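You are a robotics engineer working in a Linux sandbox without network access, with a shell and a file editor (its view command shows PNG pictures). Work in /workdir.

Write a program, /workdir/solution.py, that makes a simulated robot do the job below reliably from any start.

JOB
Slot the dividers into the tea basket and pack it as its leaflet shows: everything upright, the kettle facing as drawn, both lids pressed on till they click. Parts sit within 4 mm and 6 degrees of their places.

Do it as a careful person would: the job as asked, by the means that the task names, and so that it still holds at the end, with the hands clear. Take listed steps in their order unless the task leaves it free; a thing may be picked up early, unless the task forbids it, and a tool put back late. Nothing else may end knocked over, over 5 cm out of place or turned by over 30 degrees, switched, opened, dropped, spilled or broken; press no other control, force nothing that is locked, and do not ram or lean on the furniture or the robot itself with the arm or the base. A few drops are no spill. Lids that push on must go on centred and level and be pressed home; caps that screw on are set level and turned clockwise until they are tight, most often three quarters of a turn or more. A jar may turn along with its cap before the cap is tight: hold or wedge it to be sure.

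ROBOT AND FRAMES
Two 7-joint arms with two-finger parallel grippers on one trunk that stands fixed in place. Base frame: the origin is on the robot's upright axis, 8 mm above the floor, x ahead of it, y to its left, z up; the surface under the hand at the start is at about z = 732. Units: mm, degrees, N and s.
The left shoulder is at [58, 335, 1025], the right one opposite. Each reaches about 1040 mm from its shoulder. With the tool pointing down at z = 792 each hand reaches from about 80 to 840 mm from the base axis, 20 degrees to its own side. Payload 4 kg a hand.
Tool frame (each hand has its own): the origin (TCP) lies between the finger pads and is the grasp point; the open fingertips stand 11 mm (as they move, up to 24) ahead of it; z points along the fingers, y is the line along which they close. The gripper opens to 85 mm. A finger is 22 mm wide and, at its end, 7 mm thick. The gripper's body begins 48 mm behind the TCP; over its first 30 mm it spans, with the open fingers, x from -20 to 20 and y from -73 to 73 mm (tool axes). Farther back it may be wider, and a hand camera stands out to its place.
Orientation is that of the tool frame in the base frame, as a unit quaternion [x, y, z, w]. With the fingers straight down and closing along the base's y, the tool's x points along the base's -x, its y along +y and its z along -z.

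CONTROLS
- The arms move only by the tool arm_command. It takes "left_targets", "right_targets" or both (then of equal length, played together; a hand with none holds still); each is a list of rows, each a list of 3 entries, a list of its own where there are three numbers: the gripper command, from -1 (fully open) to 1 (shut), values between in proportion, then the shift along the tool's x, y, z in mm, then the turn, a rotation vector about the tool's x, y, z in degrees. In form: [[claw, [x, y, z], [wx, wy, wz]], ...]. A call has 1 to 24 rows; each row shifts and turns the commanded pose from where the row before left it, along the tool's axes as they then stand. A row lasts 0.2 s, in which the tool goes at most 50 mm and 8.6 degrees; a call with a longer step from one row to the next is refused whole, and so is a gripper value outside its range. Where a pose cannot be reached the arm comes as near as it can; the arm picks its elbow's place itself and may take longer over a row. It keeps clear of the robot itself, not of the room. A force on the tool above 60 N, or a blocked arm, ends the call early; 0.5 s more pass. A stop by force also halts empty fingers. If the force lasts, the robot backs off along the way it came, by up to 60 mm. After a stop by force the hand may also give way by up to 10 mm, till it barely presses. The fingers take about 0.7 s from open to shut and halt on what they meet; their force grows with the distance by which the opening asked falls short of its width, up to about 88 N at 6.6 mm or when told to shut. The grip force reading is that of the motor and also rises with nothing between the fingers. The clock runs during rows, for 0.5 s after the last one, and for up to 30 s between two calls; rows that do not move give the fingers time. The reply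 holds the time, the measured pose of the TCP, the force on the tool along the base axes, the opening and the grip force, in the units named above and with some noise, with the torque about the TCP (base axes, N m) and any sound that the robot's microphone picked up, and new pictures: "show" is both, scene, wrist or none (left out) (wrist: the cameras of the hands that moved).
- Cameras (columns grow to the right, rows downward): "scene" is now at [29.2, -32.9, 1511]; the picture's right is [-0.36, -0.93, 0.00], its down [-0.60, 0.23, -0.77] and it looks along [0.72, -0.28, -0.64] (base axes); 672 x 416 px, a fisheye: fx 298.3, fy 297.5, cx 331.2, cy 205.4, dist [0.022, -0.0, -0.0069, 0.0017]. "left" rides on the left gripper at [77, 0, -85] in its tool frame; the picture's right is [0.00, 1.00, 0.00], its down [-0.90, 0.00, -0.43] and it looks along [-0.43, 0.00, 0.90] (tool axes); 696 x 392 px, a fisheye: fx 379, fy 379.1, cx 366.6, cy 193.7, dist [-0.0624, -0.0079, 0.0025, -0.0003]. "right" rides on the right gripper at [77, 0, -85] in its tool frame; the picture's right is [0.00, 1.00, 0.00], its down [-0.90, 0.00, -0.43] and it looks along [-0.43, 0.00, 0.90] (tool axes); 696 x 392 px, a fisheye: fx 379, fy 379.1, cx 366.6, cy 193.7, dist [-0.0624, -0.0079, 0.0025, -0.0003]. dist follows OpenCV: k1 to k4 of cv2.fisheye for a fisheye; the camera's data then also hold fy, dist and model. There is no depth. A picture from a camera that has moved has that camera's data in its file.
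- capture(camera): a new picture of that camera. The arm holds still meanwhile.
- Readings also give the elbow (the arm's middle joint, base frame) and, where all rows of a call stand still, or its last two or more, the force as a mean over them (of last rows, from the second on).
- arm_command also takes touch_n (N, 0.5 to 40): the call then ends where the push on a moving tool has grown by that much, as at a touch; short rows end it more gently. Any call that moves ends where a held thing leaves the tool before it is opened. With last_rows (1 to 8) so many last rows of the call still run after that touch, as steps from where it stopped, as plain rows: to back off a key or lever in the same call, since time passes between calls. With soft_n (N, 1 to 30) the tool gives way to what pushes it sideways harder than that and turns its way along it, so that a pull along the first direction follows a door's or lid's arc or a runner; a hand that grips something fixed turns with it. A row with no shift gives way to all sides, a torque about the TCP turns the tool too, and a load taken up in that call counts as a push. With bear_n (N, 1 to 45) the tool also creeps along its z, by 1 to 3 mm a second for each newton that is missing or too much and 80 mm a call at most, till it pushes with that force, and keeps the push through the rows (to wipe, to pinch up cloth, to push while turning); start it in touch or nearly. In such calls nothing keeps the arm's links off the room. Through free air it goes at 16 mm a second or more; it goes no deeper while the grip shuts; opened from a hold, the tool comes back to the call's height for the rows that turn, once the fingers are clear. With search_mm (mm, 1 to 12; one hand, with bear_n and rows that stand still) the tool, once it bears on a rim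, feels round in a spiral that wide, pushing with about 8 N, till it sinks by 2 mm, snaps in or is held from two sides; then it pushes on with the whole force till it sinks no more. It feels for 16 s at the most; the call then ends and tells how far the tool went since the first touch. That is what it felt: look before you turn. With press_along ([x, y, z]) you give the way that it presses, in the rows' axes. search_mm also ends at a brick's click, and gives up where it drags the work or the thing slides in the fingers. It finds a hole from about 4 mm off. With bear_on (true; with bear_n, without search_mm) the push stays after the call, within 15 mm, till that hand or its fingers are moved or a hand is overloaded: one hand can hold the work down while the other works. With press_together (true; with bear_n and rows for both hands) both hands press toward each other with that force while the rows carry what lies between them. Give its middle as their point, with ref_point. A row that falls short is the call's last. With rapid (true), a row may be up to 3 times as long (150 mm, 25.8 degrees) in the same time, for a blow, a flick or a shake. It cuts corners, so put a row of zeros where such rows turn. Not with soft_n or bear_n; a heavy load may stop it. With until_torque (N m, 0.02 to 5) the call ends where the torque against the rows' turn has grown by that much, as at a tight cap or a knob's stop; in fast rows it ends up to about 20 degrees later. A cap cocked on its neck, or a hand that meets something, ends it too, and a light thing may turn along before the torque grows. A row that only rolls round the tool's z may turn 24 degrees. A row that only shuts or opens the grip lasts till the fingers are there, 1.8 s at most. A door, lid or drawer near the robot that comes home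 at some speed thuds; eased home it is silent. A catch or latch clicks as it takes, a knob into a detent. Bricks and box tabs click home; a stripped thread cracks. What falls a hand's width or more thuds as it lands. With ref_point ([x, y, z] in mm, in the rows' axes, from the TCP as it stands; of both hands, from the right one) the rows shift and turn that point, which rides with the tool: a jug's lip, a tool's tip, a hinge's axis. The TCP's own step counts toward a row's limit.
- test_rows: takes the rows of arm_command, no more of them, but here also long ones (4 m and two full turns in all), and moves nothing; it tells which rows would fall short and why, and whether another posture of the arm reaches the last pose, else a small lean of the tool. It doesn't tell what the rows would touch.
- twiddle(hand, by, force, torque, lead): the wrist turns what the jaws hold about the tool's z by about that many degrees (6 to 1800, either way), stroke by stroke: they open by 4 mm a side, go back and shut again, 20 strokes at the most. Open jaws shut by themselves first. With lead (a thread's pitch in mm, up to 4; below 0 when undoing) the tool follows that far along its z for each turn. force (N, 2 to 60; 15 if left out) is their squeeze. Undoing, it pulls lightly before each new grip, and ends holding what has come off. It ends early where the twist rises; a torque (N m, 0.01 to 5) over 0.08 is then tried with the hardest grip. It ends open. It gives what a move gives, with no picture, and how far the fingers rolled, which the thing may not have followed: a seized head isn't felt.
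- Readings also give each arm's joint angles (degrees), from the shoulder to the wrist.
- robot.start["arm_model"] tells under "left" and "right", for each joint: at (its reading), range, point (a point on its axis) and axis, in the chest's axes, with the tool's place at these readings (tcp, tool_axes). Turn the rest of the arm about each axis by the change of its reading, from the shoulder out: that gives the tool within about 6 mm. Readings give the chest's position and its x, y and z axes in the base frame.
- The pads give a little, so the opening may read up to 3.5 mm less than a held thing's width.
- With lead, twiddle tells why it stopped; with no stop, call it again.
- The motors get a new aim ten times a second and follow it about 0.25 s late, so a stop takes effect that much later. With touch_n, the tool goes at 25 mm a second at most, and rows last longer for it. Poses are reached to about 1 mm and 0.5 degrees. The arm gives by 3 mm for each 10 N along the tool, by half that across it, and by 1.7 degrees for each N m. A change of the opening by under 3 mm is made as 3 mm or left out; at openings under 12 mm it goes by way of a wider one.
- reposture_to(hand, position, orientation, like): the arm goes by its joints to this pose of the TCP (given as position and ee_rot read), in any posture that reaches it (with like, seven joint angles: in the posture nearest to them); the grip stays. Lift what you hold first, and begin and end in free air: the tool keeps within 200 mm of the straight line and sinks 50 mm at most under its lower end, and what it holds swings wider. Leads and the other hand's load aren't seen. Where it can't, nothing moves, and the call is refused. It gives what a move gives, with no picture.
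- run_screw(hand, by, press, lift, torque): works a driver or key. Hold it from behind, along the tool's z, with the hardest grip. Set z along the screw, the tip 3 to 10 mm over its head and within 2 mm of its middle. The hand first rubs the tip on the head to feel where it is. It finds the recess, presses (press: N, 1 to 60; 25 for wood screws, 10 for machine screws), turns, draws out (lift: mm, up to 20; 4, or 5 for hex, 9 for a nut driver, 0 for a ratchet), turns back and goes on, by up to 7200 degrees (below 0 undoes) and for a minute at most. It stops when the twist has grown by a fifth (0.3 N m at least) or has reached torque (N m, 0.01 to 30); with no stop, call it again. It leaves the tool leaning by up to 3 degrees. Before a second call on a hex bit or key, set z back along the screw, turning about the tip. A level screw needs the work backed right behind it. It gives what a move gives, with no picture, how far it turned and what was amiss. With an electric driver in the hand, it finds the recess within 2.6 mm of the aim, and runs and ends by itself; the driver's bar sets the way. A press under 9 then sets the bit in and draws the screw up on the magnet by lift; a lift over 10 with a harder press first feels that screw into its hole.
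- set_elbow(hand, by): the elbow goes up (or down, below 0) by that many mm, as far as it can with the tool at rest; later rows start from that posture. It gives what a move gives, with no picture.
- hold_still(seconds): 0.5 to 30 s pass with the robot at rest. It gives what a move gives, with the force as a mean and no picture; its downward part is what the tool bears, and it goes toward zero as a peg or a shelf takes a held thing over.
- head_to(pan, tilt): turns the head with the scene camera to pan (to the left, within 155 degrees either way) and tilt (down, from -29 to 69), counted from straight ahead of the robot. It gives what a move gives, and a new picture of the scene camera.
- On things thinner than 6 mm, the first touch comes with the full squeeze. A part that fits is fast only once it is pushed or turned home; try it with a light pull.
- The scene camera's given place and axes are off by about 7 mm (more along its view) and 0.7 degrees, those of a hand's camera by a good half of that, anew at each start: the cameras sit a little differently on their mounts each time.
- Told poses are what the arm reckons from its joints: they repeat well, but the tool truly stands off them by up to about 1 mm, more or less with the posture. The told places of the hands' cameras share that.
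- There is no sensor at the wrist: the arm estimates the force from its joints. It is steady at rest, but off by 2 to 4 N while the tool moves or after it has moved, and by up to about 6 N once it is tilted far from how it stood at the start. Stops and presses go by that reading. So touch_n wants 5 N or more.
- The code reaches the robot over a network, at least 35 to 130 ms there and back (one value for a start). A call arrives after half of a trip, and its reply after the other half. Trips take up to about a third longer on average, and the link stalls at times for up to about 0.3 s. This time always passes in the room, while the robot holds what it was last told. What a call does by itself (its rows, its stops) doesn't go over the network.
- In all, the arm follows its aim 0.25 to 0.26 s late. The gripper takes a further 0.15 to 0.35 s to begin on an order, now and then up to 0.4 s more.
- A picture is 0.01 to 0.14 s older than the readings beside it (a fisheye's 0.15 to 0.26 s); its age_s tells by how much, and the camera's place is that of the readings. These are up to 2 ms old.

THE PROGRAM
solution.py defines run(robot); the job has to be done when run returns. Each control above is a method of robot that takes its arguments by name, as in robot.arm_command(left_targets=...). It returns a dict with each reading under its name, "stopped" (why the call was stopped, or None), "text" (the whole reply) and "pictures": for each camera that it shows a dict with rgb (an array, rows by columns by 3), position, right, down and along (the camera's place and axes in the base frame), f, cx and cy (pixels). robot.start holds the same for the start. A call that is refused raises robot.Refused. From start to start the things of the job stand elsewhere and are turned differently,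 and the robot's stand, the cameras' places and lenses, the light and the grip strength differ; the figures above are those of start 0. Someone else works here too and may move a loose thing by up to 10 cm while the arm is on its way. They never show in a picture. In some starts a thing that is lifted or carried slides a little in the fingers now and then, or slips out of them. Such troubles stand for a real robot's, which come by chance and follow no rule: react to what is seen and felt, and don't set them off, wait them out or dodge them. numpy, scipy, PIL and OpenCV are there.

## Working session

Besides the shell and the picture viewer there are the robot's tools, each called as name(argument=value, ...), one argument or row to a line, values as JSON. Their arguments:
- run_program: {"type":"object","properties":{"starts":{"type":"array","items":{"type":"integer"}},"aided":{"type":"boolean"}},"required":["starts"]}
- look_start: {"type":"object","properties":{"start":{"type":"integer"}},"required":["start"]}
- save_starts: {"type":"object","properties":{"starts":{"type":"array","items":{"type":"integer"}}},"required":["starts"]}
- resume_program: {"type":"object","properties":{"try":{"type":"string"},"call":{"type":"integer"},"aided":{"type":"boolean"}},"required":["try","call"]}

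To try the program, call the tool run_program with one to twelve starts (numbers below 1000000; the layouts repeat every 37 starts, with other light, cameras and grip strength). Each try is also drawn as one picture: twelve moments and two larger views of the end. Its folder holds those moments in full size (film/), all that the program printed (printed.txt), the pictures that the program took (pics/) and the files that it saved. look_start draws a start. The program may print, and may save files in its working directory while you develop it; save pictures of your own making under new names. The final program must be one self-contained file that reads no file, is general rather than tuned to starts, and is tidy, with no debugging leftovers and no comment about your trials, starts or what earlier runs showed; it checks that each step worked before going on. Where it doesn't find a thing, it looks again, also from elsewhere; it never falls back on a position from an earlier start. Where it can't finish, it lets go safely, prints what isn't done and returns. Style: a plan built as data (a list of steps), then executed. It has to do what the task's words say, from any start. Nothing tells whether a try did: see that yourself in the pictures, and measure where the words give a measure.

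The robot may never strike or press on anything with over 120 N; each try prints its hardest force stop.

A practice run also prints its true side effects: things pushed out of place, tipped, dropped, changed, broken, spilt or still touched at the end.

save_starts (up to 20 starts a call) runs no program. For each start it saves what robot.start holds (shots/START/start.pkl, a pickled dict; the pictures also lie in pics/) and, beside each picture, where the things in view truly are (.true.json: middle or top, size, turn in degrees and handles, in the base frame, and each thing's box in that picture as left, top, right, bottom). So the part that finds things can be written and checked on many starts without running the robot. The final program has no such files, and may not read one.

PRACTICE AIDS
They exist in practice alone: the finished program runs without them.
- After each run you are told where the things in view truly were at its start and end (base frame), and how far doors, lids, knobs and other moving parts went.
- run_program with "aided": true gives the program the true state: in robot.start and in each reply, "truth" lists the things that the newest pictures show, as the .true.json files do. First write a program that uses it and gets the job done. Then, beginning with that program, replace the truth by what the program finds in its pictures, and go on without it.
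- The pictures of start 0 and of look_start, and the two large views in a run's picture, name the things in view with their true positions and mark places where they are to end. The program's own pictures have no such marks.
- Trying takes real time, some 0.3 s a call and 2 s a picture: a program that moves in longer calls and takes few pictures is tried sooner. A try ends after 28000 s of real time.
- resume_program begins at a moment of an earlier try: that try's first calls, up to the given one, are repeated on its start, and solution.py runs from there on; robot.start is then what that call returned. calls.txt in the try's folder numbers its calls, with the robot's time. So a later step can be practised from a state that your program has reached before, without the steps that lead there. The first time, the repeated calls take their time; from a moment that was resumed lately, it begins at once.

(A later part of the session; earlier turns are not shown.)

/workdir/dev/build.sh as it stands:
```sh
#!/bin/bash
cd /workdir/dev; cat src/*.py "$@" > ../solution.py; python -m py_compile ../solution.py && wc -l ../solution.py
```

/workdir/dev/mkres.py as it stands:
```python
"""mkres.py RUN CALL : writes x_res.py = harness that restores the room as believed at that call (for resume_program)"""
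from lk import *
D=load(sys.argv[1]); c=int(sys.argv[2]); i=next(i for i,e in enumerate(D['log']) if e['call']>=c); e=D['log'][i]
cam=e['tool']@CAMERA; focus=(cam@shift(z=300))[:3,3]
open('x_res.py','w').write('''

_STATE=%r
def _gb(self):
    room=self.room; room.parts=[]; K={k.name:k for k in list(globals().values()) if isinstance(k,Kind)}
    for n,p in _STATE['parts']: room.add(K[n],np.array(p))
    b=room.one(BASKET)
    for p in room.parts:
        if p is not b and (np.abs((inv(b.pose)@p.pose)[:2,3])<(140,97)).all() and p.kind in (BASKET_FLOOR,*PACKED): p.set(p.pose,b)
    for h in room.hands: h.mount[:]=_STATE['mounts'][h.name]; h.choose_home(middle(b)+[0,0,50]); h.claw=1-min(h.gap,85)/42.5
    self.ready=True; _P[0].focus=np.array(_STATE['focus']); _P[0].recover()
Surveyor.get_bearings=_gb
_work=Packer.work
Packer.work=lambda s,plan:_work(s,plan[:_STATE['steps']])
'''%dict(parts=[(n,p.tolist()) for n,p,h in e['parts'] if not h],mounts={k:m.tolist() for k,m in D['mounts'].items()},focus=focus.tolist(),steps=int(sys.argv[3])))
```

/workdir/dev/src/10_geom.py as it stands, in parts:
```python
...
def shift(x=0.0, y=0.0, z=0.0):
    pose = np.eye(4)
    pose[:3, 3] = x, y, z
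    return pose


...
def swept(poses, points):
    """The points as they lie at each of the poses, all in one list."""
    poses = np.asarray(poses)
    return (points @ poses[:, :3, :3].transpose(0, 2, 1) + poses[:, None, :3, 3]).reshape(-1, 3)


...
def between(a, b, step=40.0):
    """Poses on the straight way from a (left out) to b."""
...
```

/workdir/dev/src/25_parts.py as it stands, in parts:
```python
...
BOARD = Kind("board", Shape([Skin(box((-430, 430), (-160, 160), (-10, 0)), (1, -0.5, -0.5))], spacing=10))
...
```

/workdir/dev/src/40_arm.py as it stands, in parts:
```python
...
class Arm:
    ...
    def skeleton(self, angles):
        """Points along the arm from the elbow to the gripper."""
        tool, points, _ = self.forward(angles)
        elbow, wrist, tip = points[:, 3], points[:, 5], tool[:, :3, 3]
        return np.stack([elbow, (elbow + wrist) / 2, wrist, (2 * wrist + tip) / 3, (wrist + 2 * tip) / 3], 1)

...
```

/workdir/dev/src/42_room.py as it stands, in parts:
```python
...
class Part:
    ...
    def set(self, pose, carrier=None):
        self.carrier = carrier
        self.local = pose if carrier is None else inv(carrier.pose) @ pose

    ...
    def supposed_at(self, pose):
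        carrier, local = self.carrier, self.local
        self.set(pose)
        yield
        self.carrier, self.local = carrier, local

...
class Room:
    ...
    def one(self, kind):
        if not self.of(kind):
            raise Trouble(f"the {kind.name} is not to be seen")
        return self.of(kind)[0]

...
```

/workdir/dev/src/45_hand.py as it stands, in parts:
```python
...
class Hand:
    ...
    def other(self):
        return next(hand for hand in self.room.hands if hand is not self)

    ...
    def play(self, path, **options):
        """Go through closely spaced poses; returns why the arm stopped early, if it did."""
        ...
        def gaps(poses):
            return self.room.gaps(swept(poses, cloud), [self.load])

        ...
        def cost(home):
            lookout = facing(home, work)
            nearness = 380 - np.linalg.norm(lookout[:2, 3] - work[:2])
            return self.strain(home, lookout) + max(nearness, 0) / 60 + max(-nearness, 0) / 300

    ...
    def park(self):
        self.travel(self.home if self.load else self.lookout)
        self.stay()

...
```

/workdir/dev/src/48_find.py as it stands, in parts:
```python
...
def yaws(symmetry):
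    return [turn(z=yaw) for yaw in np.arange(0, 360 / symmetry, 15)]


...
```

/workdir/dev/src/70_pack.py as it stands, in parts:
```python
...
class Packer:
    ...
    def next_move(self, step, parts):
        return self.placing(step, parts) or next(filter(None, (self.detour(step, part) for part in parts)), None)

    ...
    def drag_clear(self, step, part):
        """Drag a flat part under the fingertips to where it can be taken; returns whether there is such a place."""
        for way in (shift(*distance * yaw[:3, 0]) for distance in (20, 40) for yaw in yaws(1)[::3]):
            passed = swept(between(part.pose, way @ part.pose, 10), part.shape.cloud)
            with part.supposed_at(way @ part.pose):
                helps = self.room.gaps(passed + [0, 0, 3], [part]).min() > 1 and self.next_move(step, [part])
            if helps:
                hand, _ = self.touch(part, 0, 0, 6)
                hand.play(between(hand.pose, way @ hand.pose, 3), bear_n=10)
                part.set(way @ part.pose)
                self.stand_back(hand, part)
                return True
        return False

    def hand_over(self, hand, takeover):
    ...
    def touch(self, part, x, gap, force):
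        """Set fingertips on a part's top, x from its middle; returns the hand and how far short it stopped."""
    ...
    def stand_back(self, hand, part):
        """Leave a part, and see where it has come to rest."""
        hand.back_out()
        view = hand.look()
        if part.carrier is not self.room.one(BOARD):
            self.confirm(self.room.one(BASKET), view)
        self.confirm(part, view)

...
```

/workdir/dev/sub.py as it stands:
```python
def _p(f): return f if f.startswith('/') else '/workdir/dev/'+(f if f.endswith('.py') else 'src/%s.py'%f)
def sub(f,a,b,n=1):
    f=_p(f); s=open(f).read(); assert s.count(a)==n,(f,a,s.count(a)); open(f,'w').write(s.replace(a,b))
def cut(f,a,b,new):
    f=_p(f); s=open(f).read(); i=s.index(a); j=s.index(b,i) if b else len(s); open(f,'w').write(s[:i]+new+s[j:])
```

```bash
cd /workdir/dev; sed -n '/def track/,/^$/p' src/40_arm.py; cat src/50_survey.py; cat sim.py | head -90
```

```text
    def track(self, stops):
        """Postures on the straight way through the stops, with the tool at most half a row apart."""
        share = np.linspace(0, 1, 30)[:, None]
        dense = np.vstack([a + share * (b - a) for a, b in zip(stops, stops[1:])])
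        tools = self.forward(dense)[0]
        steps = inv(tools[:-1]) @ tools[1:]
        distances, angles = np.linalg.norm([steps[:, :3, 3], rotation_vector(steps)], axis=2)
        rows = np.r_[0, np.cumsum(np.maximum(distances / 42, angles / 7.5) + 1e-9)]
        even = np.linspace(0, rows[-1], 2 * int(rows[-1]) + 3)
        return np.column_stack([np.interp(even, rows, joint) for joint in dense.T])

# ---------------------------------------------------------------- looking around

# Where each hand looks, in the board's frame (x to the robot's right, y away from it), and from which side.
SURVEY = {"left": [(-100, -130, 0), (-340, -60, 0), (-310, 40, 70)],
          "right": [(120, -140, 0), (330, -150, 0), (300, 80, 0), (460, 90, -20), (450, -20, -80)]}


class Surveyor:
    """Fills the room with what the cameras show."""

    def __init__(self, robot, room):
        self.robot, self.room = robot, room
        self.ready, self.rounds, self.close_ups = False, 0, []

    def get_bearings(self):
        """Find the furniture and the basket, calibrate the hands' cameras, and find the parts."""
        room = self.room
        room.parts = room.of(TRUNK, WALL)
        for hand in room.hands:
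            hand.park()
        self.overview()
        basket, board = room.one(BASKET), room.one(BOARD)
        for hand in room.hands:
            hand.choose_home(middle(basket) + [0, 0, 50])
        close, views = [], []
        for hand in room.hands:
            rough = basket.pose
            close += self.calibrate(hand)
            if not views:
                board.set(basket.pose @ inv(rough) @ board.pose)
            views += self.survey(hand)
        ends = [basket.pose @ turn(z=yaw) for yaw in (0, 180)]
        basket.set(max(ends, key=lambda pose: match(Body(RIBS, pose), close, [basket])))
        self.find_furniture(close + views, 2)
        self.ready = True
        self.take_stock(close + views, middle(basket))
        if room.missing():
            self.search_everywhere()

    def overview(self):
        """The basket and the furniture, roughly, from the head's camera."""
        room = self.room
        for pan, tilt_down in ((0, 55), (-15, 50), (15, 60)):
            view = View(self.robot.head_to(pan=pan, tilt=tilt_down)["pictures"]["scene"], np.eye(4))
            view.blot_out([])
            poses = [shift(x, y, 745) @ turn(z=yaw) for x in spaced(350, 850, 100) for y in spaced(-300, 300, 100)
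                     for yaw in range(-180, 0, 6)]
            score, pose = search(BASKET.shape, poses, [view], 52, (5, 5, 8, 0, 0, 3), reaches=(12, 6, 3))[0]
            if score > 0.33:
                break
        else:
            raise Trouble("the basket is not to be seen")
        basket = room.add(BASKET, pose)
        room.add(BASKET_FLOOR, pose, basket)
        board = room.add(BOARD, shift(*pose[:3, 3]) @ turn(z=-90))
        room.add(TABLE, board.pose, board)
        room.add(LEAFLET, board.pose, board)
        self.find_furniture([view], 40)

    def find_furniture(self, views, twist):
        """Find the board under the basket, which may be turned so far from its known pose, the wall and the leaflet."""
        room = self.room
        basket, board = room.one(BASKET), room.one(BOARD)
        for view in views:
            view.blot_out([basket])
        poses = [shift(x, y) @ at_height(board.pose, basket.pose[2, 3]) @ turn(z=yaw)
                 for x in spaced(-150, 150, 60) for y in spaced(-150, 150, 60) for yaw in range(-twist, twist + 1, 2)]
        found = search(BOARD.shape, poses, views, 32, (5, 5, 0, 0, 0, 1), [basket], (12, 4, 2), keep=10)
        board.set(max(found, key=lambda f: f[0] + stands_out(Body(BOARD.shape, f[1]), views, [basket]))[1])
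        for view in views:
            view.blot_out([basket, board])
        walls = [shift(x) @ turn(z=yaw) for x in spaced(520, 720, 40) for yaw in range(-6, 7, 2)]
        leaflets = [shift(x, y, -10) @ turn(z=yaw) for x in spaced(0, 320, 80) for y in (220, 300)
                    for yaw in range(-12, 13, 3)]
        for kind, places, reach in ((WALL, walls, 20), (LEAFLET, leaflets, 40)):
            found = search(kind.shape, [board.pose @ place for place in places], views, reach, (4, 4, 0, 0, 0, 1.5),
                           [basket], (12, 6, 3))
            room.one(kind).set(found[0][1], board)

    def calibrate(self, hand):
        """Find a hand camera's error by looking at the basket from three sides."""
        basket = self.room.one(BASKET)
        hand.mount[:] = np.eye(4)
        views = [hand.look_at(middle(basket), 280, yaw * hand.side) for yaw in (180, 90, 10)]
        views = [view for view in views if view]
        if len(views) > 1:
            self.seek_basket(views[-1:], 30, 4)
            basket.set(calibrate(hand.mount, basket, views, ()))
            if min(match(basket, [view]) for view in views) > 0.5:
                return views
        raise Trouble(f"the {hand.name} camera could not be calibrated")

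    def seek_basket(self, views, reach, twist):
        basket = self.room.one(BASKET)
        for view in views:
            view.blot_out([])
        offsets = spaced(-reach, reach, 60)
        poses = [shift(x, y) @ basket.pose @ turn(z=yaw) for x in offsets for y in offsets
                 for yaw in range(-twist, twist + 1, 2)]
        basket.set(search(BASKET.shape, poses, views, 32, (4, 4, 0, 0, 0, 2))[0][1])

    def survey(self, hand):
        """Pictures of a hand's side of the table, from other angles in each round."""
        board, aside = self.room.one(BOARD).pose, (0, 40, -40)[self.rounds % 3]
        views = [hand.look_at(apply(board, np.array([x, y, 30])), 330, heading(board) + 90 + yaw + aside)
                 for x, y, yaw in SURVEY[hand.name]]
        return [view for view in views if view]

    def look_round(self, point, distance, count=3):
        """Pictures of a point from several sides."""
        hands = sorted(self.room.hands, key=lambda hand: -hand.side * point[1])
        hand = next((hand for hand in hands if not hand.load), hands[0])
        views = []
        for yaw in (10, 90, 170, 50, 130, 220):
            if len(views) < count:
                views += filter(None, [hand.look_at(point, distance, yaw * hand.side)])
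        return views

    def look_again(self, point):
        """Find out how things now stand near a point, and farther off if something has gone."""
        views = self.look_round(point, 300)
        self.review(views)
        self.take_stock(views, point, (STAGES[0], STAGES[-1], *STAGES[1:-1]))
        if self.room.missing():
            self.search_everywhere()

    def search_everywhere(self):
        self.rounds += 1
        centre = middle(self.room.one(BASKET))
        views = self.look_round(centre, 300, 2) + [view for hand in self.room.hands for view in self.survey(hand)]
        self.review(views)
        self.take_stock(views, centre)

    def review(self, views):
        """Bring the known things up to date, and forget those that are no longer where they were."""
        room = self.room
        basket = room.one(BASKET)
        if exposure(basket, views, room.screening(basket)) > 150 and match(basket, views, room.screening(basket)) < 0.4:
            self.seek_basket(views, 120, 24)
        for part in [basket, *room.of(*PACKED)]:
            if part.carrier in room.hands or part.carrier and part.kind in DIVIDERS:
                continue
            shows = exposure(part, views, room.screening(part)) > max(30, 0.35 * exposure(part, views, []))
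            if shows and not refit(part, views, room) and part is not basket:
                room.parts.remove(part)

    def take_stock(self, views, focus, stages=STAGES):
        """Seek the missing things in these pictures, and look closer at what is in doubt."""
        room, doubts, self.close_ups = self.room, [], []
        for stage in stages:
            kinds = room.missing()
            while kinds:
                finds = [find for kind in kinds for find in
                         seek(kind, stances(kind, room, stage, focus), views, room, on_others=stage == "dropped")]
                doubts += finds
                added = [find.kind for find in sorted(finds, key=lambda find: -find.score) if self.accept(find, views)]
                kinds = [kind for kind in room.missing() if kind in added]
        for find in sorted(doubts, key=lambda find: -find.score):
            if find.kind in room.missing() and rate(find.kind, find.pose, views, room.screening()) > POSSIBLE:
                self.examine(find)
        racked = [part for part in room.of(*DIVIDERS) if part.carrier is None and tilt(part.pose) < 1]
        if len(racked) == sum(step.kind in DIVIDERS for step in PLAN):
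            centre = np.mean([part.pose[:3, 3] for part in racked], 0)
            room.parts = [part for part in room.parts if part.kind is not STAND]
            room.add(STAND, shift(*centre) @ shift(z=-STAND_FLOOR) @ turn(z=heading(racked[0].pose)))

    def accept(self, find, views):
        """Enter a find in the room if it is sure; one that doesn't stand upright gets a closer look first."""
        if find.kind not in self.room.missing() or rate(find.kind, find.pose, views, self.room.screening()) < SURE:
            return False
        if tilt(find.pose) > 1:
            return self.examine(find)
        self.room.add(find.kind, find.pose)
        return True

    def examine(self, find):
        """Look closely at a find, and enter it in the room if it holds up."""
        point = middle(Body(find.kind.shape, find.pose))
        views = next((views for aim, views in self.close_ups if np.linalg.norm(aim - point) < 60), None)
        if views is None:
            views = self.look_round(point, 230)
            self.close_ups.append((point, views))
        finds = seek(find.kind, [find.pose], views, self.room, reach=4) if views else []
        if finds and finds[0].score > (0.5 if self.rounds else 0.6):
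            self.room.add(find.kind, finds[0].pose)
            return True
        return False


"""offline kinematic run of the Packer on truth layouts: sim.py [-m seed] starts..."""
from dbg import *
setup(globals())
import traceback
def layout(start):
    T=[]
    for f in glob.glob('/workdir/shots/%d/pics/*.true.json'%start):
        d=json.load(open(f)); d=d if isinstance(d,list) else d.get('things',d)
        for t in d:
            if t['name'] in NAMES and not any(t['name']==u['name'] and np.linalg.norm(np.subtract(t['centre'],u['centre']))<5 for u in T): T.append(dict(t,kind=NAMES[t['name']]))
    return T
class Sim:
    class Refused(Exception): pass
    def __init__(s,start):
        s.start=pickle.load(open('/workdir/shots/%d/start.pkl'%start,'rb')); s.st={k:v for k,v in s.start.items() if k not in('pictures','arm_model')}; s.calls=s.rows=s.repost=0; s.room=999
    def bind(s,hands):
        s.H={h.name:h for h in hands}; s.cmd={h.name:h.pose for h in hands}
    def put(s,n,ang):
        h=s.H[n]; p=h.arm.forward(ang[None])[0][0]; s.st[n+'_joint angles']=ang; s.st[n+'_position']=p[:3,3]; s.st[n+'_ee_rot']=Rotation.from_matrix(p[:3,:3]).as_quat()
    def arm_command(s,touch_n=None,**k):
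        s.calls+=1
        for key,rows in k.items():
            n=key[:-8]; h=s.H[n]; ang=np.array(s.st[n+'_joint angles'])
            for c,d,w in rows:
                if np.linalg.norm(d)>50 or np.linalg.norm(w)>8.6: raise s.Refused('long row %.0f %.1f'%(np.linalg.norm(d),np.linalg.norm(w)))
            for c,d,w in rows:
                s.rows+=1; s.cmd[n]=s.cmd[n]@shift(*d)@turn(*w); s.st[n+'_finger_gap']=42.5*(1-c)
                if np.any(d) or np.any(w) or s.calls<4: ang=np.clip(h.arm.approach(ang[None],s.cmd[n],3)[0][0],*h.arm.limits.T)
            s.put(n,ang)
        return s.st
    def reposture_to(s,hand,position,orientation,like):
        s.repost+=1; s.put(hand,np.array(like)); return s.st
def poses_from(T,rng):
    k=[t for t in T if t['kind']=='basket'][0]; b=([t for t in T if t['kind']=='board']+[dict(centre=apply(shift(*k['centre'])@turn(z=k['yaw']),np.array([-15,-35,-33.5])),yaw=k['yaw'])])[0]; board=shift(*b['centre'])@shift(z=5)@turn(z=b['yaw']); z0=board[2,3]; L=[]; wall=595
    for t in T:
        k=KINDS[t['kind']]; c=np.array(t['centre'],float); u,v,_=apply(inv(board),c)
        if k is BOARD: continue
        if k is LEAFLET: p=shift(*c[:2],z0-10)@turn(z=t['yaw'])@shift(y=-96)
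        elif k is STAND: p=shift(*c[:2],z0)@turn(z=t['yaw']+90)
        elif t['tilt']<3: p=laid(k.shape,turn(z=t['yaw']),np.r_[c[:2],t['foot_top_z'][0] if k is not BASKET else z0])
        else:
            out=b['yaw']+(0 if u-430>abs(v)-160 else 90*np.sign(v))
            if t['tilt']>50:
                a=min((t['yaw']+90*i for i in range(4)),key=lambda a:abs((a-out+180)%360-180)) if t['tilt']>70 else out
                p=turn(z=a)@turn(y=t['tilt'])@turn(z=90*(k is TISSUES))
            else: p=turn(z=out)@turn(y=t['tilt'])@turn(z=t['yaw']-out)
            p=laid(k.shape,p,np.r_[c[:2],z0-10])
            wall=max(wall,apply(inv(board)@p,k.shape.corners)[:,0].max()+25)
        L.append((k,p))
    if not any(k is LEAFLET for k,p in L): L.append((LEAFLET,board@shift(165,235,-10)))
    if not any(k is STAND for k,p in L): L.append((STAND,board@shift(-362)@turn(z=90)))
    return board,wall,L
def simulate(start,seed=None,verbose=False):
    rng=np.random.default_rng(seed); board,wall,L=poses_from(layout(start),rng); R=Sim(start); P=Packer(R); R.bind(P.hands); room=P.room; S=P.surveyor; ev=[]
    def overview():
        p=dict(L); b=room.add(BASKET,p[BASKET]); room.add(BASKET_FLOOR,b.pose,b); bd=room.add(BOARD,board); room.add(TABLE,board,bd); room.add(LEAFLET,p[LEAFLET],bd); room.one(WALL).set(board@shift(wall),bd)
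    def calibrate(hand):
        v=[hand.look_at(middle(room.one(BASKET)),280,y*hand.side) for y in (180,90,10)]
        if not all(v): ev.append('CAL%d'%sum(map(bool,v)))
        return []
    def take_stock(views,*a):
        if room.of(CUP): return
        if len(views)<8: ev.append('VIEWS%d'%len(views))
        for k,p in L:
            if k not in(BASKET,LEAFLET): room.add(k,p)
        for p in room.of(*PACKED):
            if tilt(p.pose)>1:
                n=len(S.look_round(middle(p),230))
                if n<3: ev.append('round%d'%n)
        if seed is not None:
            for p in rng.choice(np.array([p for p in room.of(*PACKED,BASKET,BASKET) if p.kind not in DIVIDERS and tilt(p.pose)<1]),3,replace=False):
                for _ in range(50):
                    a=rng.uniform(0,6.3); d=rng.uniform(40,100); q=shift(d*np.cos(a),d*np.sin(a))@p.pose; pts=apply(q,p.shape.cloud); uv=apply(inv(board),pts)
                    if room.gaps(pts,[p,*room.of(*SUPPORTS)]).min()>8 and (np.abs(uv[:,:2]).max(0)<(445,175)).all(): p.set(q); break
    S.overview=overview; S.calibrate=calibrate; S.take_stock=take_stock; S.find_furniture=lambda *a:None; S.review=lambda v:None
    cnt=Counter(); pick,rec,adv=P.pick,P.recover,P.advance
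    def pick2(m):
        if verbose: print(m.part.kind.name,m.hand.name,'%.1f'%m.cost,ps(m.part.pose@m.grasp.pose),ps(m.goal@m.grasp.pose))
        cnt[m.part]+=1
        if verbose and cnt[m.part]>4: why(P,[s for s in PLAN if not P.done(s,NEAT)][0]); os._exit(0)
        if m.cost>9 or not m.carrier or tilt(m.part.pose)>35: ev.append('%s:%s%.0f%s'%(m.part.kind.name[:8],m.hand.name[0],m.cost,'L'*int(tilt(m.goal)>35)+'U'*int(tilt(m.goal)<35<tilt(m.part.pose))))
        pick(m)
    def adv2(st):
        try: adv(st)
        except Trouble as e:
            ev.append('!!%s: %s'%(st.kind.name,e))
            if verbose: print(e); why(P,st); os._exit(0)
            if sum(x[:2]=='!!' for x in ev)>1: raise KeyboardInterrupt
            raise
    P.pick=pick2; P.advance=adv2; t0=time.time(); globals()['PK']=P
```

```bash
cd /workdir/dev; cat > t.py <<'E'
from sub import sub
sub('45_hand','''        self.at_rest = self.arm.skeleton(self.angles[None])[0]
        room.hands''','''        self.at_rest = self.at_home = self.arm.skeleton(self.angles[None])[0]
        room.hands''')
sub('45_hand','''            self.other.park()
        self.parked = False
''','''            self.other.park()
        self.unpark()
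''')
sub('45_hand','''        self.stay()

    def stay(self):''','''        self.stay()
        self.at_home = self.at_rest

    def unpark(self):
        self.parked, self.at_rest = False, self.at_home

    def stay(self):''')
sub('70_pack','''            hand.parked &= not hand.load
''','''            hand.unpark()
''')
E
python t.py
sed -i 's/h.claw=1-min(h.gap,85)\/42.5/h.claw=1-min(h.gap,85)\/42.5; h.at_home=h.arm.skeleton(h.arm.postures(h.home)[:1])[0]/' mkres.py
OMP_NUM_THREADS=1 python mkres.py 034_start1 367 4; ./build.sh x_run.py x_res.py
```

```text
2239 ../solution.py
```

resume_program(
  try="034_start1",
  call=365,
  aided=true,
)

```text
start 1: the program ran to its end; ended at 941 s after 204 calls; force stops 0; side effects: none; picture: runs/036_start1/film.png
truly, at the start (base frame, mm): purple tea basket middle [547.0, 26.0, 778.0], turned -77.0 degrees; short yellow divider middle [414.0, 434.0, 778.0], turned 13.0 degrees; notched blue divider middle [422.0, 401.0, 778.0], turned 13.0 degrees; short yellow divider middle [430.0, 368.0, 778.0], turned 13.0 degrees; plain white divider middle [438.0, 335.0, 778.0], turned 13.0 degrees; small travel kettle middle [514.0, 268.0, 811.0], turned -77.0 degrees; small tea glass middle [690.0, -170.0, 792.0], turned 5.0 degrees; small fluted cup middle [611.0, -231.0, 783.0], turned 12.0 degrees; small tea glass middle [701.0, -292.0, 792.0], turned 103.0 degrees; small fluted cup middle [613.0, -342.0, 783.0], turned 44.0 degrees; square sugar tub middle [441.0, -209.0, 780.0], turned -67.0 degrees; blue tissue pack middle [381.0, -8.0, 790.0], turned -12.0 degrees; black kettle lid middle [364.0, 213.0, 766.0], turned 103.0 degrees; pink tub lid middle [472.0, -326.0, 757.0], turned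 13.0 degrees; divider stand middle [426.0, 384.0, 759.0], turned -77.0 degrees; wooden packing board middle [510.0, 32.0, 745.0], turned -77.0 degrees
truly, at the end (base frame, mm): purple tea basket middle [547.0, 26.0, 778.0], turned -76.0 degrees; short yellow divider middle [532.0, -49.0, 776.0], turned -76.0 degrees; notched blue divider middle [564.0, -41.0, 776.0], turned -166.0 degrees; short yellow divider middle [596.0, -32.0, 776.0], turned 104.0 degrees; plain white divider middle [546.0, 31.0, 776.0], turned 14.0 degrees; small travel kettle middle [514.0, 268.0, 811.0], turned -77.0 degrees; small tea glass middle [690.0, -170.0, 792.0], turned 5.0 degrees; small fluted cup middle [611.0, -231.0, 783.0], turned 12.0 degrees; small tea glass middle [701.0, -292.0, 792.0], turned 103.0 degrees; small fluted cup middle [613.0, -342.0, 783.0], turned 44.0 degrees; square sugar tub middle [441.0, -209.0, 780.0], turned -67.0 degrees; blue tissue pack middle [381.0, -8.0, 790.0], turned -12.0 degrees; black kettle lid middle [364.0, 213.0, 766.0], turned 103.0 degrees; pink tub lid middle [472.0, -326.0, 757.0], turned 13.0 degrees; divider stand middle [425.0, 385.0, 759.0], turned -77.0 degrees; chrome thumb nut middle [477.0, 564.0, 749.0], turned 102.0 degrees
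Setback: the basket is not where it was.
Setback: the fingers missed the yellow divider.
Setback: the basket is not where it was.
Not done: cup, cup, sugar tub, pink lid, tissue pack, glass, glass, kettle, kettle lid.
calls 204 t313 c25 the basket is not where it was; c59 the fingers missed the yellow divider; c98 the basket is not where it was; c134 handover 4
```

```bash
cd /workdir; cut -c1-170 runs/036_start1/long.txt | head -90
```

```text
c0   add robot's trunk (0.0 0.0 0.0 y0.0 t0.0)
c0   add wall (613.1 -557.1 750.9 y-77.5 t0.0)
c0   add basket (547.2 26.5 750.9 y-76.2 t0.0)
c0   add basket floor (547.2 26.5 750.9 y-76.2 t0.0)
c0   add board (510.0 32.3 750.9 y-76.5 t0.0)
c0   add table (510.0 32.3 750.9 y-76.5 t0.0)
c0   add leaflet (762.1 -88.7 740.9 y-71.9 t0.0)
c0   add glass (700.3 -292.4 750.9 y-78.2 t0.0)
c0   add cup (610.4 -230.8 750.9 y-77.5 t0.0)
c0   add pink lid (472.2 -326.8 750.9 y-77.7 t0.0)
c0   add cup (612.4 -342.1 750.9 y-75.0 t0.0)
c0   add kettle lid (364.6 214.1 750.9 y-76.8 t0.0)
c0   add glass (689.5 -169.6 750.9 y-73.5 t0.0)
c0   add sugar tub (441.0 -209.0 750.9 y-66.4 t0.0)
c0   add kettle (530.2 271.6 750.9 y-76.4 t0.0)
c0   add tissue pack (381.1 -8.0 750.9 y-14.6 t0.0)
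c0   add yellow divider (595.6 -32.1 754.9 y103.8 t0.0)
c0   add white divider (546.1 31.0 754.9 y13.8 t0.0)
c0   add divider stand (424.5 383.3 750.9 y13.5 t0.0)
c0   add blue divider (562.7 -40.2 754.9 y-166.2 t0.0)
c0   add yellow divider (410.7 457.1 742.5 y-163.9 t90.0)
c0 RECOVER
c17    refit basket [0, 1, 2] True m0.65 d2.9/0.4 
c17    refit kettle lid [0, 1, 2] True m0.33 d0.4/0.1 
c17    refit kettle [0, 1, 2] True m0.57 d0.1/0.1 
c17    refit yellow divider [0, 1, 2] True m0.68 d0.2/0.0 
c17 STEP yellow divider t16
c20    touch yellow divider left -0.9
c25    refit basket [3] False m0.00 d0.0/0.0 
c25 TROUBLE advance the basket is not where it was
c25 RECOVER
c42    refit basket [4, 5, 6] True m0.74 d0.0/0.0 
c42    refit glass [4, 5, 6] True m0.51 d2.6/0.1 
c42    refit cup [4, 5, 6] True m0.72 d1.5/0.1 
c42    refit pink lid [4, 5, 6] True m0.61 d1.5/0.1 
c42    refit cup [4, 5, 6] True m0.58 d1.8/0.1 
c42    refit kettle lid [4, 5, 6] True m0.33 d3.9/0.1 
c42    refit glass [4, 5, 6] True m0.55 d1.6/0.0 
c42    refit sugar tub [4, 5, 6] True m0.56 d1.1/0.6 
c42    refit kettle [4, 5, 6] True m0.47 d2.1/0.0 
c42    refit tissue pack [4, 5, 6] True m0.50 d1.3/3.0 
c42 STEP yellow divider t53
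c42  pick left cost 9.9 (425.0 471.4 742.5 y-164.0 t90.0) tool (452.6 502.1 765.7 y-164.0 t180.0) -> (527.4 16.8 959.5 y-0.0 t135.0)
c49    refit yellow divider [7] True m0.75 d6.0/0.1 
c53    slide stop [-0.4 -0.5  2.7] [-3. -1.  0.]
c56    slide stop [-0.1 -0.4 12.7] [-2. -2. -1.]
c59 TROUBLE grip the fingers missed the yellow divider
c59 RECOVER
c76    refit basket [9, 10, 11] True m0.65 d3.5/0.5 
c76    refit kettle lid [9, 10, 11] True m0.30 d3.8/0.2 
c76    refit kettle [9, 10, 11] True m0.57 d1.9/0.0 
c76    seek yellow divider 3 0.00 0.00 0.00
c76    seek yellow divider 10260 0.85 0.85 0.85 0.85 0.42 0.85 0.85 0.31 0.28 0.30 0.23 0.27
c88    seek yellow divider 1 0.81
c88   add yellow divider (421.6 466.7 742.5 y16.0 t90.0)
c88   examine yellow divider 0.85 (421.5 467.3 742.5 y15.9 t90.0) True 14
c88 STEP yellow divider t149
c93    touch yellow divider left -1.0
c98    refit basket [15] False m0.00 d0.0/0.0 
c98 TROUBLE advance the basket is not where it was
c98 RECOVER
c115    refit basket [16, 17, 18] True m0.77 d0.0/0.0 
c115    refit glass [16, 17, 18] True m0.50 d0.3/0.0 
c115    refit cup [16, 17, 18] True m0.71 d0.3/0.1 
c115    refit pink lid [16, 17, 18] True m0.59 d0.1/0.2 
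c115    refit cup [16, 17, 18] True m0.56 d0.5/0.0 
c115    refit kettle lid [16, 17, 18] True m0.33 d4.0/0.0 
c115    refit glass [16, 17, 18] True m0.55 d0.3/0.2 
c115    refit sugar tub [16, 17, 18] True m0.57 d0.1/0.3 
c115    refit kettle [16, 17, 18] True m0.47 d2.2/0.0 
c115    refit tissue pack [16, 17, 18] True m0.48 d0.4/0.1 
c115 STEP yellow divider t187
c115  pick left cost 7.3 (435.8 480.9 742.5 y16.0 t90.0) tool (463.4 511.6 765.7 y16.0 t180.0) -> (447.4 16.8 959.5 y180.0 t135.0)
c121    refit yellow divider [19] True m0.70 d2.8/0.2 
c130    slide stop [-0.1  0.4  4.4] [-1. -2. -0.]
c133    gap 44.0 grip 46
c134 HANDOVER
c138  pick right cost 0.0 (482.0 15.2 927.5 y179.8 t44.8) tool (512.2 -17.6 960.3 y-0.2 t135.2) -> (512.6 -16.8 960.5 y-0.0 t135.0)
c145    refit yellow divider [21] True m0.54 d0.5/0.3 (-35.4 21.9 20.0 y0.0 t90.0)
c154    gap 2.8 grip 70
c159 INSPECT
c166    load 23 m0.51 gap 2.8 grip 70
c166 STEP yellow divider t257
c171    refit basket [25] True m0.79 d0.0/0.0 
c173    load 25 m0.61 gap 2.8 grip 70
c181    refit basket [27] True m0.67 d0.3/0.2 
c181    down basket [ 0.1 -0.9  0.2] F [-1. -1.  4.]
c186    refit basket [28] True m0.77 d0.7/0.1 
c186    refit yellow divider [28] True m0.71 d0.1/0.0 (68.5 -32.8 4.0 y0.0 t0.0)
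c198    refit basket [29, 30, 31] True m0.75 d1.4/0.1 
```

```bash
cd /workdir/dev; cat > t.py <<'E'
from sub import sub
sub('70_pack','''        for way in (shift(*distance * yaw[:3, 0]) for distance in (20, 40) for yaw in yaws(1)[::3]):
            passed = swept(between(part.pose, way @ part.pose, 10), part.shape.cloud)
            with part.supposed_at(way @ part.pose):
                helps = self.room.gaps(passed + [0, 0, 3], [part]).min() > 1 and self.next_move(step, [part])
            if helps:
                hand, _ = self.touch(part, 0, 0, 6)
                hand.play(between(hand.pose, way @ hand.pose, 3), bear_n=10)
                part.set(way @ part.pose)
                self.stand_back(hand, part)
                return True
        return False
''','''        def cost(way):
            passed = swept(between(part.pose, way @ part.pose, 10), part.shape.cloud)
            with part.supposed_at(way @ part.pose):
                move = self.room.gaps(passed + [0, 0, 3], [part]).min() > 1 and self.next_move(step, [part])
            return move.cost if move else np.inf

        way = min((shift(*distance * yaw[:3, 0]) for distance in (20, 40) for yaw in yaws(1)[::3]), key=cost)
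        if cost(way) == np.inf:
            return False
        hand, _ = self.touch(part, 0, 0, 6)
        hand.play(between(hand.pose, way @ hand.pose, 3), bear_n=10)
        part.set(way @ part.pose, self.room.one(BOARD))
        self.stand_back(hand, part)
        return True
''')
E
python t.py; grep -n "c9[0-9] \|c8[0-9] \|c7[0-9] \|c10[0-9] " ../runs/034_start7/long.txt | cut -c1-170 | head -40;  grep -n "TROUBLE\|DROP\|HANDOVER" ../runs/034_start9/long.txt | cut -c1-170 | head -20
```

```text
6:c74    seek white divider 3 0.00 0.80 0.12
7:c74    seek blue divider 3 0.88 0.00 0.00
8:c74    seek yellow divider 3 0.75 0.00
9:c74    seek cup 38 1.00 0.93 0.37 0.32 0.29 0.00
10:c74    seek sugar tub 228 0.92 0.44 0.44 0.44 0.43 0.38
11:c74    seek pink lid 228 0.96 0.96 0.96 0.00 0.00 0.00
12:c74    seek tissue pack 456 0.94 0.00 0.00 0.00 0.00 0.00
13:c74    seek glass 38 1.17 1.11 0.43 0.36 0.27 0.16
14:c74    seek kettle 912 0.88 0.69 0.68 0.68 0.65 0.66
15:c74    seek kettle lid 38 1.25 0.34 0.00 0.29 0.28 0.00
16:c74   add kettle lid (365.2 247.5 749.6 y-89.7 t0.0)
17:c74   add glass (620.7 -306.4 749.6 y-89.7 t0.0)
18:c74   add glass (625.0 -227.4 749.6 y-88.8 t0.0)
19:c74   add cup (524.8 -227.3 749.6 y-90.0 t0.0)
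20:c74   add pink lid (391.5 -391.7 749.6 y-44.6 t0.0)
21:c74   add tissue pack (389.4 -153.5 749.6 y49.2 t0.0)
22:c74   add cup (567.3 -399.2 749.6 y-89.2 t0.0)
23:c74   add sugar tub (449.2 -237.6 749.6 y-75.2 t0.0)
24:c74   add blue divider (515.1 407.9 755.6 y0.0 t0.0)
25:c74   add kettle (590.5 256.7 749.6 y-89.9 t0.0)
26:c74   add white divider (515.2 339.6 755.6 y0.0 t0.0)
27:c74   add yellow divider (515.2 373.7 755.6 y-0.1 t0.0)
28:c74    seek yellow divider 3 1.05 0.00 0.00
29:c74   add yellow divider (515.5 442.1 755.6 y0.1 t0.0)
30:c74   add divider stand (515.2 390.8 749.6 y0.0 t0.0)
31:c74 BEARINGS [] t254
32:c74 STEP white divider t254
33:c74  pick left cost 3.4 (515.2 339.6 755.6 y0.0 t0.0) tool (475.0 339.6 801.9 y-180.0 t180.0) -> (510.0 16.9 799.9 y180.0 t180.0)
34:c82    refit white divider [14] True m0.83 d0.4/0.0 
35:c91    gap 2.8 grip 44
36:c93 DROP white divider 0 (517.4 340.6 814.8 y0.2 t0.2)
37:c95 TROUBLE advance dropped
38:c95 RECOVER
39:c81 DROP white divider 0 (489.9 299.4 825.1 y8.9 t1.1)
40:c83 TROUBLE advance dropped
57:c130 HANDOVER
60:c141 TROUBLE grip the white divider is not where it was
76:c157 HANDOVER
79:c167 TROUBLE grip the white divider is not where it was
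95:c183 HANDOVER
98:c193 TROUBLE grip the white divider is not where it was
114:c209 HANDOVER
117:c220 TROUBLE grip the white divider is not where it was
133:c236 HANDOVER
136:c247 TROUBLE grip the white divider is not where it was
152:c263 HANDOVER
155:c276 TROUBLE grip the white divider is not where it was
171:c292 HANDOVER
174:c302 TROUBLE grip the white divider is not where it was
190:c318 HANDOVER
193:c329 TROUBLE grip the white divider is not where it was
209:c345 HANDOVER
212:c356 TROUBLE grip the white divider is not where it was
```

```bash
cd /workdir/dev; cat > t.py <<'E'
from sub import sub
sub('70_pack','part.set(way @ part.pose, self.room.one(BOARD))','part.set(way @ part.pose)')
sub('70_pack','if part.carrier is not self.room.one(BOARD):\n            self.confirm','if part.carrier not in (None, self.room.one(BOARD)):\n            self.confirm')
E
python t.py; sed -n 38,60p ../runs/034_start7/long.txt | cut -c1-170; OMP_NUM_THREADS=1 python mkres.py 034_start7 96 1; ./build.sh x_run.py x_res.py; grep -o "'focus[^]]*]" x_res.py; grep -o "'[a-z]* divider'" x_res.py; sed -n 92,98p ../runs/034_start7/calls.txt | cut -c1-100
```

```text
c95 RECOVER
c113    refit basket [16, 17, 18] True m0.64 d0.6/0.0 
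c113    refit kettle lid [16, 17, 18] True m0.43 d0.6/0.1 
c113    refit blue divider [16, 17, 18] True m0.68 d0.4/0.0 
c113    refit kettle [16, 17, 18] False m0.03 d0.0/0.0 
c113    refit yellow divider [16, 17, 18] True m0.79 d0.5/0.1 
c113    refit yellow divider [16, 17, 18] True m0.67 d0.1/0.1 
c113    seek white divider 3 0.44 0.04
c113    seek kettle 912 1.05 0.84 0.80 0.80 0.80 0.79
c113   add kettle (516.6 250.5 749.6 y-89.5 t0.0)
c113    seek white divider 10260 0.84 0.84 0.84 0.72 0.72 0.71 0.71 0.85 0.54 0.49 0.57 0.36
c124    seek white divider 1 0.66
c124   add white divider (555.2 454.0 765.7 y0.4 t20.5)
c124   examine white divider 0.85 (554.9 448.5 774.6 y-8.3 t26.4) True 21
c124 STEP white divider t393
c124  pick left cost 2.6 (555.2 454.0 765.7 y0.4 t20.5) tool (613.0 438.2 807.2 y0.4 t159.5) -> (606.7 17.4 799.9 y0.0 t180.0)
c130    refit white divider [22] True m0.48 d0.6/0.4 
c140 TROUBLE grip the fingers missed the white divider
c140 RECOVER
c159    refit basket [24, 25, 26] True m0.64 d1.2/0.0 
c159    refit blue divider [24, 25, 26] True m0.64 d0.4/0.0 
c159    refit yellow divider [24, 25, 26] True m0.74 d0.5/0.0 
c159    refit kettle [24, 25, 26] True m0.45 d0.5/0.1 
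2242 ../solution.py
'focus': [476.41422684224136, 341.7409737008903, 779.5619706865814]
'focus']
'blue divider'
'yellow divider'
'yellow divider'
92 164.7 s arm_command
93 165.5 s arm_command
94 167.2 s arm_command
95 168.5 s arm_command
96 169.3 s arm_command
97 170.1 s arm_command
98 170.9 s arm_command
```

resume_program(
  try="034_start7",
  call=95,
  aided=true,
)

```text
start 7: the program ran to its end; ended at 953 s after 429 calls; force stops 0; side effects: none; picture: runs/037_start7/film.png
truly, at the start (base frame, mm): purple tea basket middle [550.0, 13.0, 779.0], turned -90.0 degrees; short yellow divider middle [515.0, 441.0, 778.0], turned 0.0 degrees; notched blue divider middle [515.0, 407.0, 778.0], turned 0.0 degrees; short yellow divider middle [515.0, 373.0, 778.0], turned 0.0 degrees; plain white divider middle [515.0, 339.0, 778.0], turned 0.0 degrees; small travel kettle middle [574.0, 256.0, 811.0], turned -90.0 degrees; small tea glass middle [625.0, -227.0, 793.0], turned 90.0 degrees; small fluted cup middle [525.0, -227.0, 783.0], turned 90.0 degrees; small tea glass middle [621.0, -306.0, 793.0], turned -155.0 degrees; small fluted cup middle [568.0, -399.0, 783.0], turned -178.0 degrees; square sugar tub middle [449.0, -237.0, 780.0], turned 104.0 degrees; blue tissue pack middle [389.0, -153.0, 790.0], turned -132.0 degrees; black kettle lid middle [365.0, 247.0, 766.0], turned -62.0 degrees; pink tub lid middle [392.0, -391.0, 757.0], turned -45.0 degrees; wooden packing board middle [515.0, 28.0, 745.0], turned -90.0 degrees; divider stand middle [515.0, 390.0, 759.0], turned -90.0 degrees
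truly, at the end (base frame, mm): purple tea basket middle [550.0, 13.0, 779.0], turned -90.0 degrees; short yellow divider middle [518.0, 447.0, 778.0], turned 0.0 degrees; notched blue divider middle [518.0, 413.0, 778.0], turned 0.0 degrees; short yellow divider middle [520.0, 379.0, 778.0], turned 0.0 degrees; plain white divider middle [502.0, 300.0, 755.0], turned -27.0 degrees; small travel kettle middle [627.0, 295.0, 811.0], turned -30.0 degrees; small tea glass middle [625.0, -227.0, 793.0], turned 90.0 degrees; small fluted cup middle [525.0, -227.0, 783.0], turned 90.0 degrees; small tea glass middle [621.0, -306.0, 793.0], turned -155.0 degrees; small fluted cup middle [568.0, -399.0, 783.0], turned -178.0 degrees; square sugar tub middle [449.0, -237.0, 780.0], turned 104.0 degrees; blue tissue pack middle [389.0, -153.0, 790.0], turned -132.0 degrees; black kettle lid middle [365.0, 247.0, 766.0], turned -62.0 degrees; pink tub lid middle [392.0, -391.0, 757.0], turned -45.0 degrees; divider stand middle [519.0, 396.0, 759.0], turned -90.0 degrees; chrome thumb nut middle [618.0, 532.0, 749.0], turned 87.0 degrees
Setback: the fingers missed the white divider.
Setback: the fingers missed the white divider.
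Setback: the fingers missed the white divider.
Setback: the fingers missed the white divider.
Setback: the fingers missed the white divider.
Setback: the fingers missed the white divider.
Setback: the fingers missed the white divider.
Setback: the fingers missed the white divider.
Stopped: the fingers missed the white divider.
Not done: white divider, blue divider, yellow divider, yellow divider, cup, cup, sugar tub, pink lid, tissue pack, glass, glass, kettle, kettle lid.
calls 429 t960 c83 the fingers missed the white divider; c129 the fingers missed the white divider; c173 the fingers missed the white divider; c216 the fingers missed the white divider; c258 the fingers missed the white divider; c334 the fingers missed the white divider; c379 the fingers missed the white divider; c423 the fingers missed the white divider 8
```

```bash
cd /workdir; grep -v "refit \(glass\|cup\|pink\|sugar\|tissue\|kettle lid\|basket\|blue\|yellow\)" runs/037_start7/long.txt | sed -n 21,90p | cut -c1-170; cat dev/pv.py
```

```text
c0 RECOVER
c19    refit kettle [0, 1, 2] False m0.04 d0.0/0.0 
c19    seek white divider 3 0.45 0.00
c19    seek kettle 912 1.02 0.82 0.77 0.77 0.76 0.75
c19   add kettle (516.7 250.6 749.6 y-89.5 t0.0)
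c19    seek white divider 10260 0.94 0.95 0.95 0.95 0.75 0.75 0.74 0.74 0.51 0.54 0.61 0.31
c30    seek white divider 1 0.91
c30   add white divider (515.3 342.0 767.6 y-0.2 t62.8)
c30   examine white divider 0.95 (515.5 341.7 767.6 y-0.1 t62.7) True 5
c30 STEP white divider t181
c30  pick left cost 0.9 (516.7 250.6 749.6 y-89.5 t0.0) tool (517.0 217.6 874.7 y0.5 t168.0) -> (635.4 194.7 874.7 y0.1 t168.0)
c36    refit kettle [6] True m0.58 d0.7/0.5 
c46    gap 5.2 grip 48
c54    load 8 m0.33 gap 5.2 grip 47
c59    down board [0.4 0.  0.7] F [ 1. -3.  2.]
c64    refit kettle [11] True m0.62 d1.2/0.8 (-200.9 119.3 -0.0 y0.8 t0.0)
c64 STEP white divider t253
c64  pick left cost 16.6 (515.3 342.0 767.6 y-0.2 t62.8) tool (428.1 308.2 785.5 y179.8 t117.2) -> (621.1 14.0 957.6 y-0.0 t135.0)
c73    refit white divider [12] True m0.47 d3.1/0.9 
c83 TROUBLE grip the fingers missed the white divider
c83 RECOVER
c101    refit kettle [14, 15, 16] True m0.50 d0.7/0.2 (-200.9 120.0 0.0 y1.0 t0.0)
c101    seek white divider 3 0.29 0.06 0.22
c101    seek white divider 10260 1.03 1.03 1.03 1.03 0.67 1.03 1.03 1.03 0.47 0.55 0.31 0.00
c111    seek white divider 1 1.08
c111   add white divider (510.7 325.5 758.2 y172.0 t98.0)
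c111   examine white divider 1.03 (510.9 325.3 757.8 y172.0 t98.1) True 19
c111 STEP white divider t347
c111  pick left cost 8.6 (510.7 325.5 758.2 y172.0 t98.0) tool (423.8 312.5 778.1 y-8.0 t172.0) -> (497.8 16.8 959.5 y-0.0 t135.0)
c117    refit white divider [20] True m0.88 d0.2/0.0 
c126    slide stop [ 0.7 -1.7  4.8] [ 2. -0.  2.]
c129 TROUBLE grip the fingers missed the white divider
c129 RECOVER
c146    refit kettle [22, 23, 24] True m0.48 d0.2/0.0 (-200.8 119.8 -0.0 y1.0 t0.0)
c146    seek white divider 3 0.00 0.00 0.12
c146    seek white divider 10260 1.06 1.06 1.06 1.06 1.06 1.06 1.06 0.63 0.00 0.33 0.03 0.09
c156    seek white divider 1 1.09
c156   add white divider (511.0 324.6 758.4 y-12.4 t98.4)
c156   examine white divider 1.06 (511.0 324.5 758.2 y-12.4 t98.4) True 27
c156 STEP white divider t439
c156  pick left cost 9.6 (511.0 324.6 758.4 y-12.4 t98.4) tool (423.3 318.3 778.1 y167.6 t171.6) -> (417.8 16.8 959.5 y180.0 t135.0)
c162    refit white divider [28] True m0.83 d0.5/0.1 
c170    slide stop [-0.4 -0.5  5.4] [-0. -2.  1.]
c173 TROUBLE grip the fingers missed the white divider
c173 RECOVER
c189    refit kettle [30, 31, 32] True m0.49 d0.0/0.1 (-200.8 119.8 -0.0 y0.9 t0.0)
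c189    seek white divider 3 0.18 0.00 0.00
c189    seek white divider 10260 1.08 1.08 1.08 0.00 1.08 1.08 1.08 0.49 0.26 0.37 0.32 0.15
c199    seek white divider 1 1.11
c199   add white divider (510.7 319.8 758.7 y-22.1 t98.6)
c199   examine white divider 1.08 (510.6 319.8 758.0 y-22.0 t98.7) True 35
c199 STEP white divider t531
c199  pick left cost 13.1 (510.7 319.8 758.7 y-22.1 t98.6) tool (423.2 328.2 778.2 y-22.1 t171.4) -> (497.8 16.8 959.5 y-0.0 t135.0)
c205    refit white divider [36] True m0.90 d0.3/0.0 
c213    slide stop [ 0.1 -0.8  5.5] [ 0. -0.  1.]
c216 TROUBLE grip the fingers missed the white divider
c216 RECOVER
c233    refit kettle [38, 39, 40] True m0.48 d0.1/0.2 (-200.7 119.9 -0.0 y0.8 t0.0)
c233    seek white divider 3 0.26 0.18 0.00
c233    seek white divider 10260 1.08 1.08 1.08 0.00 1.08 1.08 0.73 0.35 0.40 0.36 0.26 0.13
c243    seek white divider 1 1.10
c243   add white divider (509.4 311.7 758.6 y-34.8 t99.3)
c243   examine white divider 1.08 (509.5 311.5 758.5 y-34.8 t99.5) True 43
c243 STEP white divider t623
c243  pick left cost 16.1 (509.4 311.7 758.6 y-34.8 t99.3) tool (425.8 339.0 777.8 y-34.8 t170.7) -> (497.8 16.8 959.5 y-0.0 t135.0)
c249    refit white divider [44] True m0.88 d0.0/0.0 
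c255    slide stop [ 0.5 -0.7  7.2] [-0. -2.  0.]
c258 TROUBLE grip the fingers missed the white divider
c258 RECOVER
c274    refit kettle [46, 47, 48] True m0.50 d0.1/0.2 (-200.6 119.8 -0.0 y0.6 t0.0)
"""pv.py RUN idx.. : whole pictures with all believed parts overlaid lightly (-n: none); prints truth of KIND=.. if given"""
from lk import *
a=sys.argv[2:]; kinds=[x for x in a if not x.isdigit() and x!='-n']; D=load(sys.argv[1]); ims=[]
for i in map(int,filter(str.isdigit,a)):
    e=D['log'][i]; v=view(D,i); im=cv2.imdecode(e['png'],1)
    for n,p,h in e['parts']:
        if n in kinds and '-n' not in a:
            for x,y in v.edges_of(Body(KINDS[n].shape,p),v.screens).pixels: im[int(y+.5),int(x+.5)]=(0,0,255) if h else (0,255,0)
    print(i,'c%d'%e['call'],e['hand'],ps(e['tool']))
    for k in kinds:
        print('   ',k,[(np.round(t['centre'],1).tolist(),t['yaw'],t['tilt']) for t in truth(D,i,k.replace('shut ',''))],'| own',[(middle(Body(KINDS[n].shape,p)).round(1).tolist(),round(heading(p),1),round(tilt(p),1)) for n,p,h in e['parts'] if n==k])
    ims.append(label(im,str(i)))
cv2.imwrite('/workdir/v/a.png',montage(ims,2,1))
```

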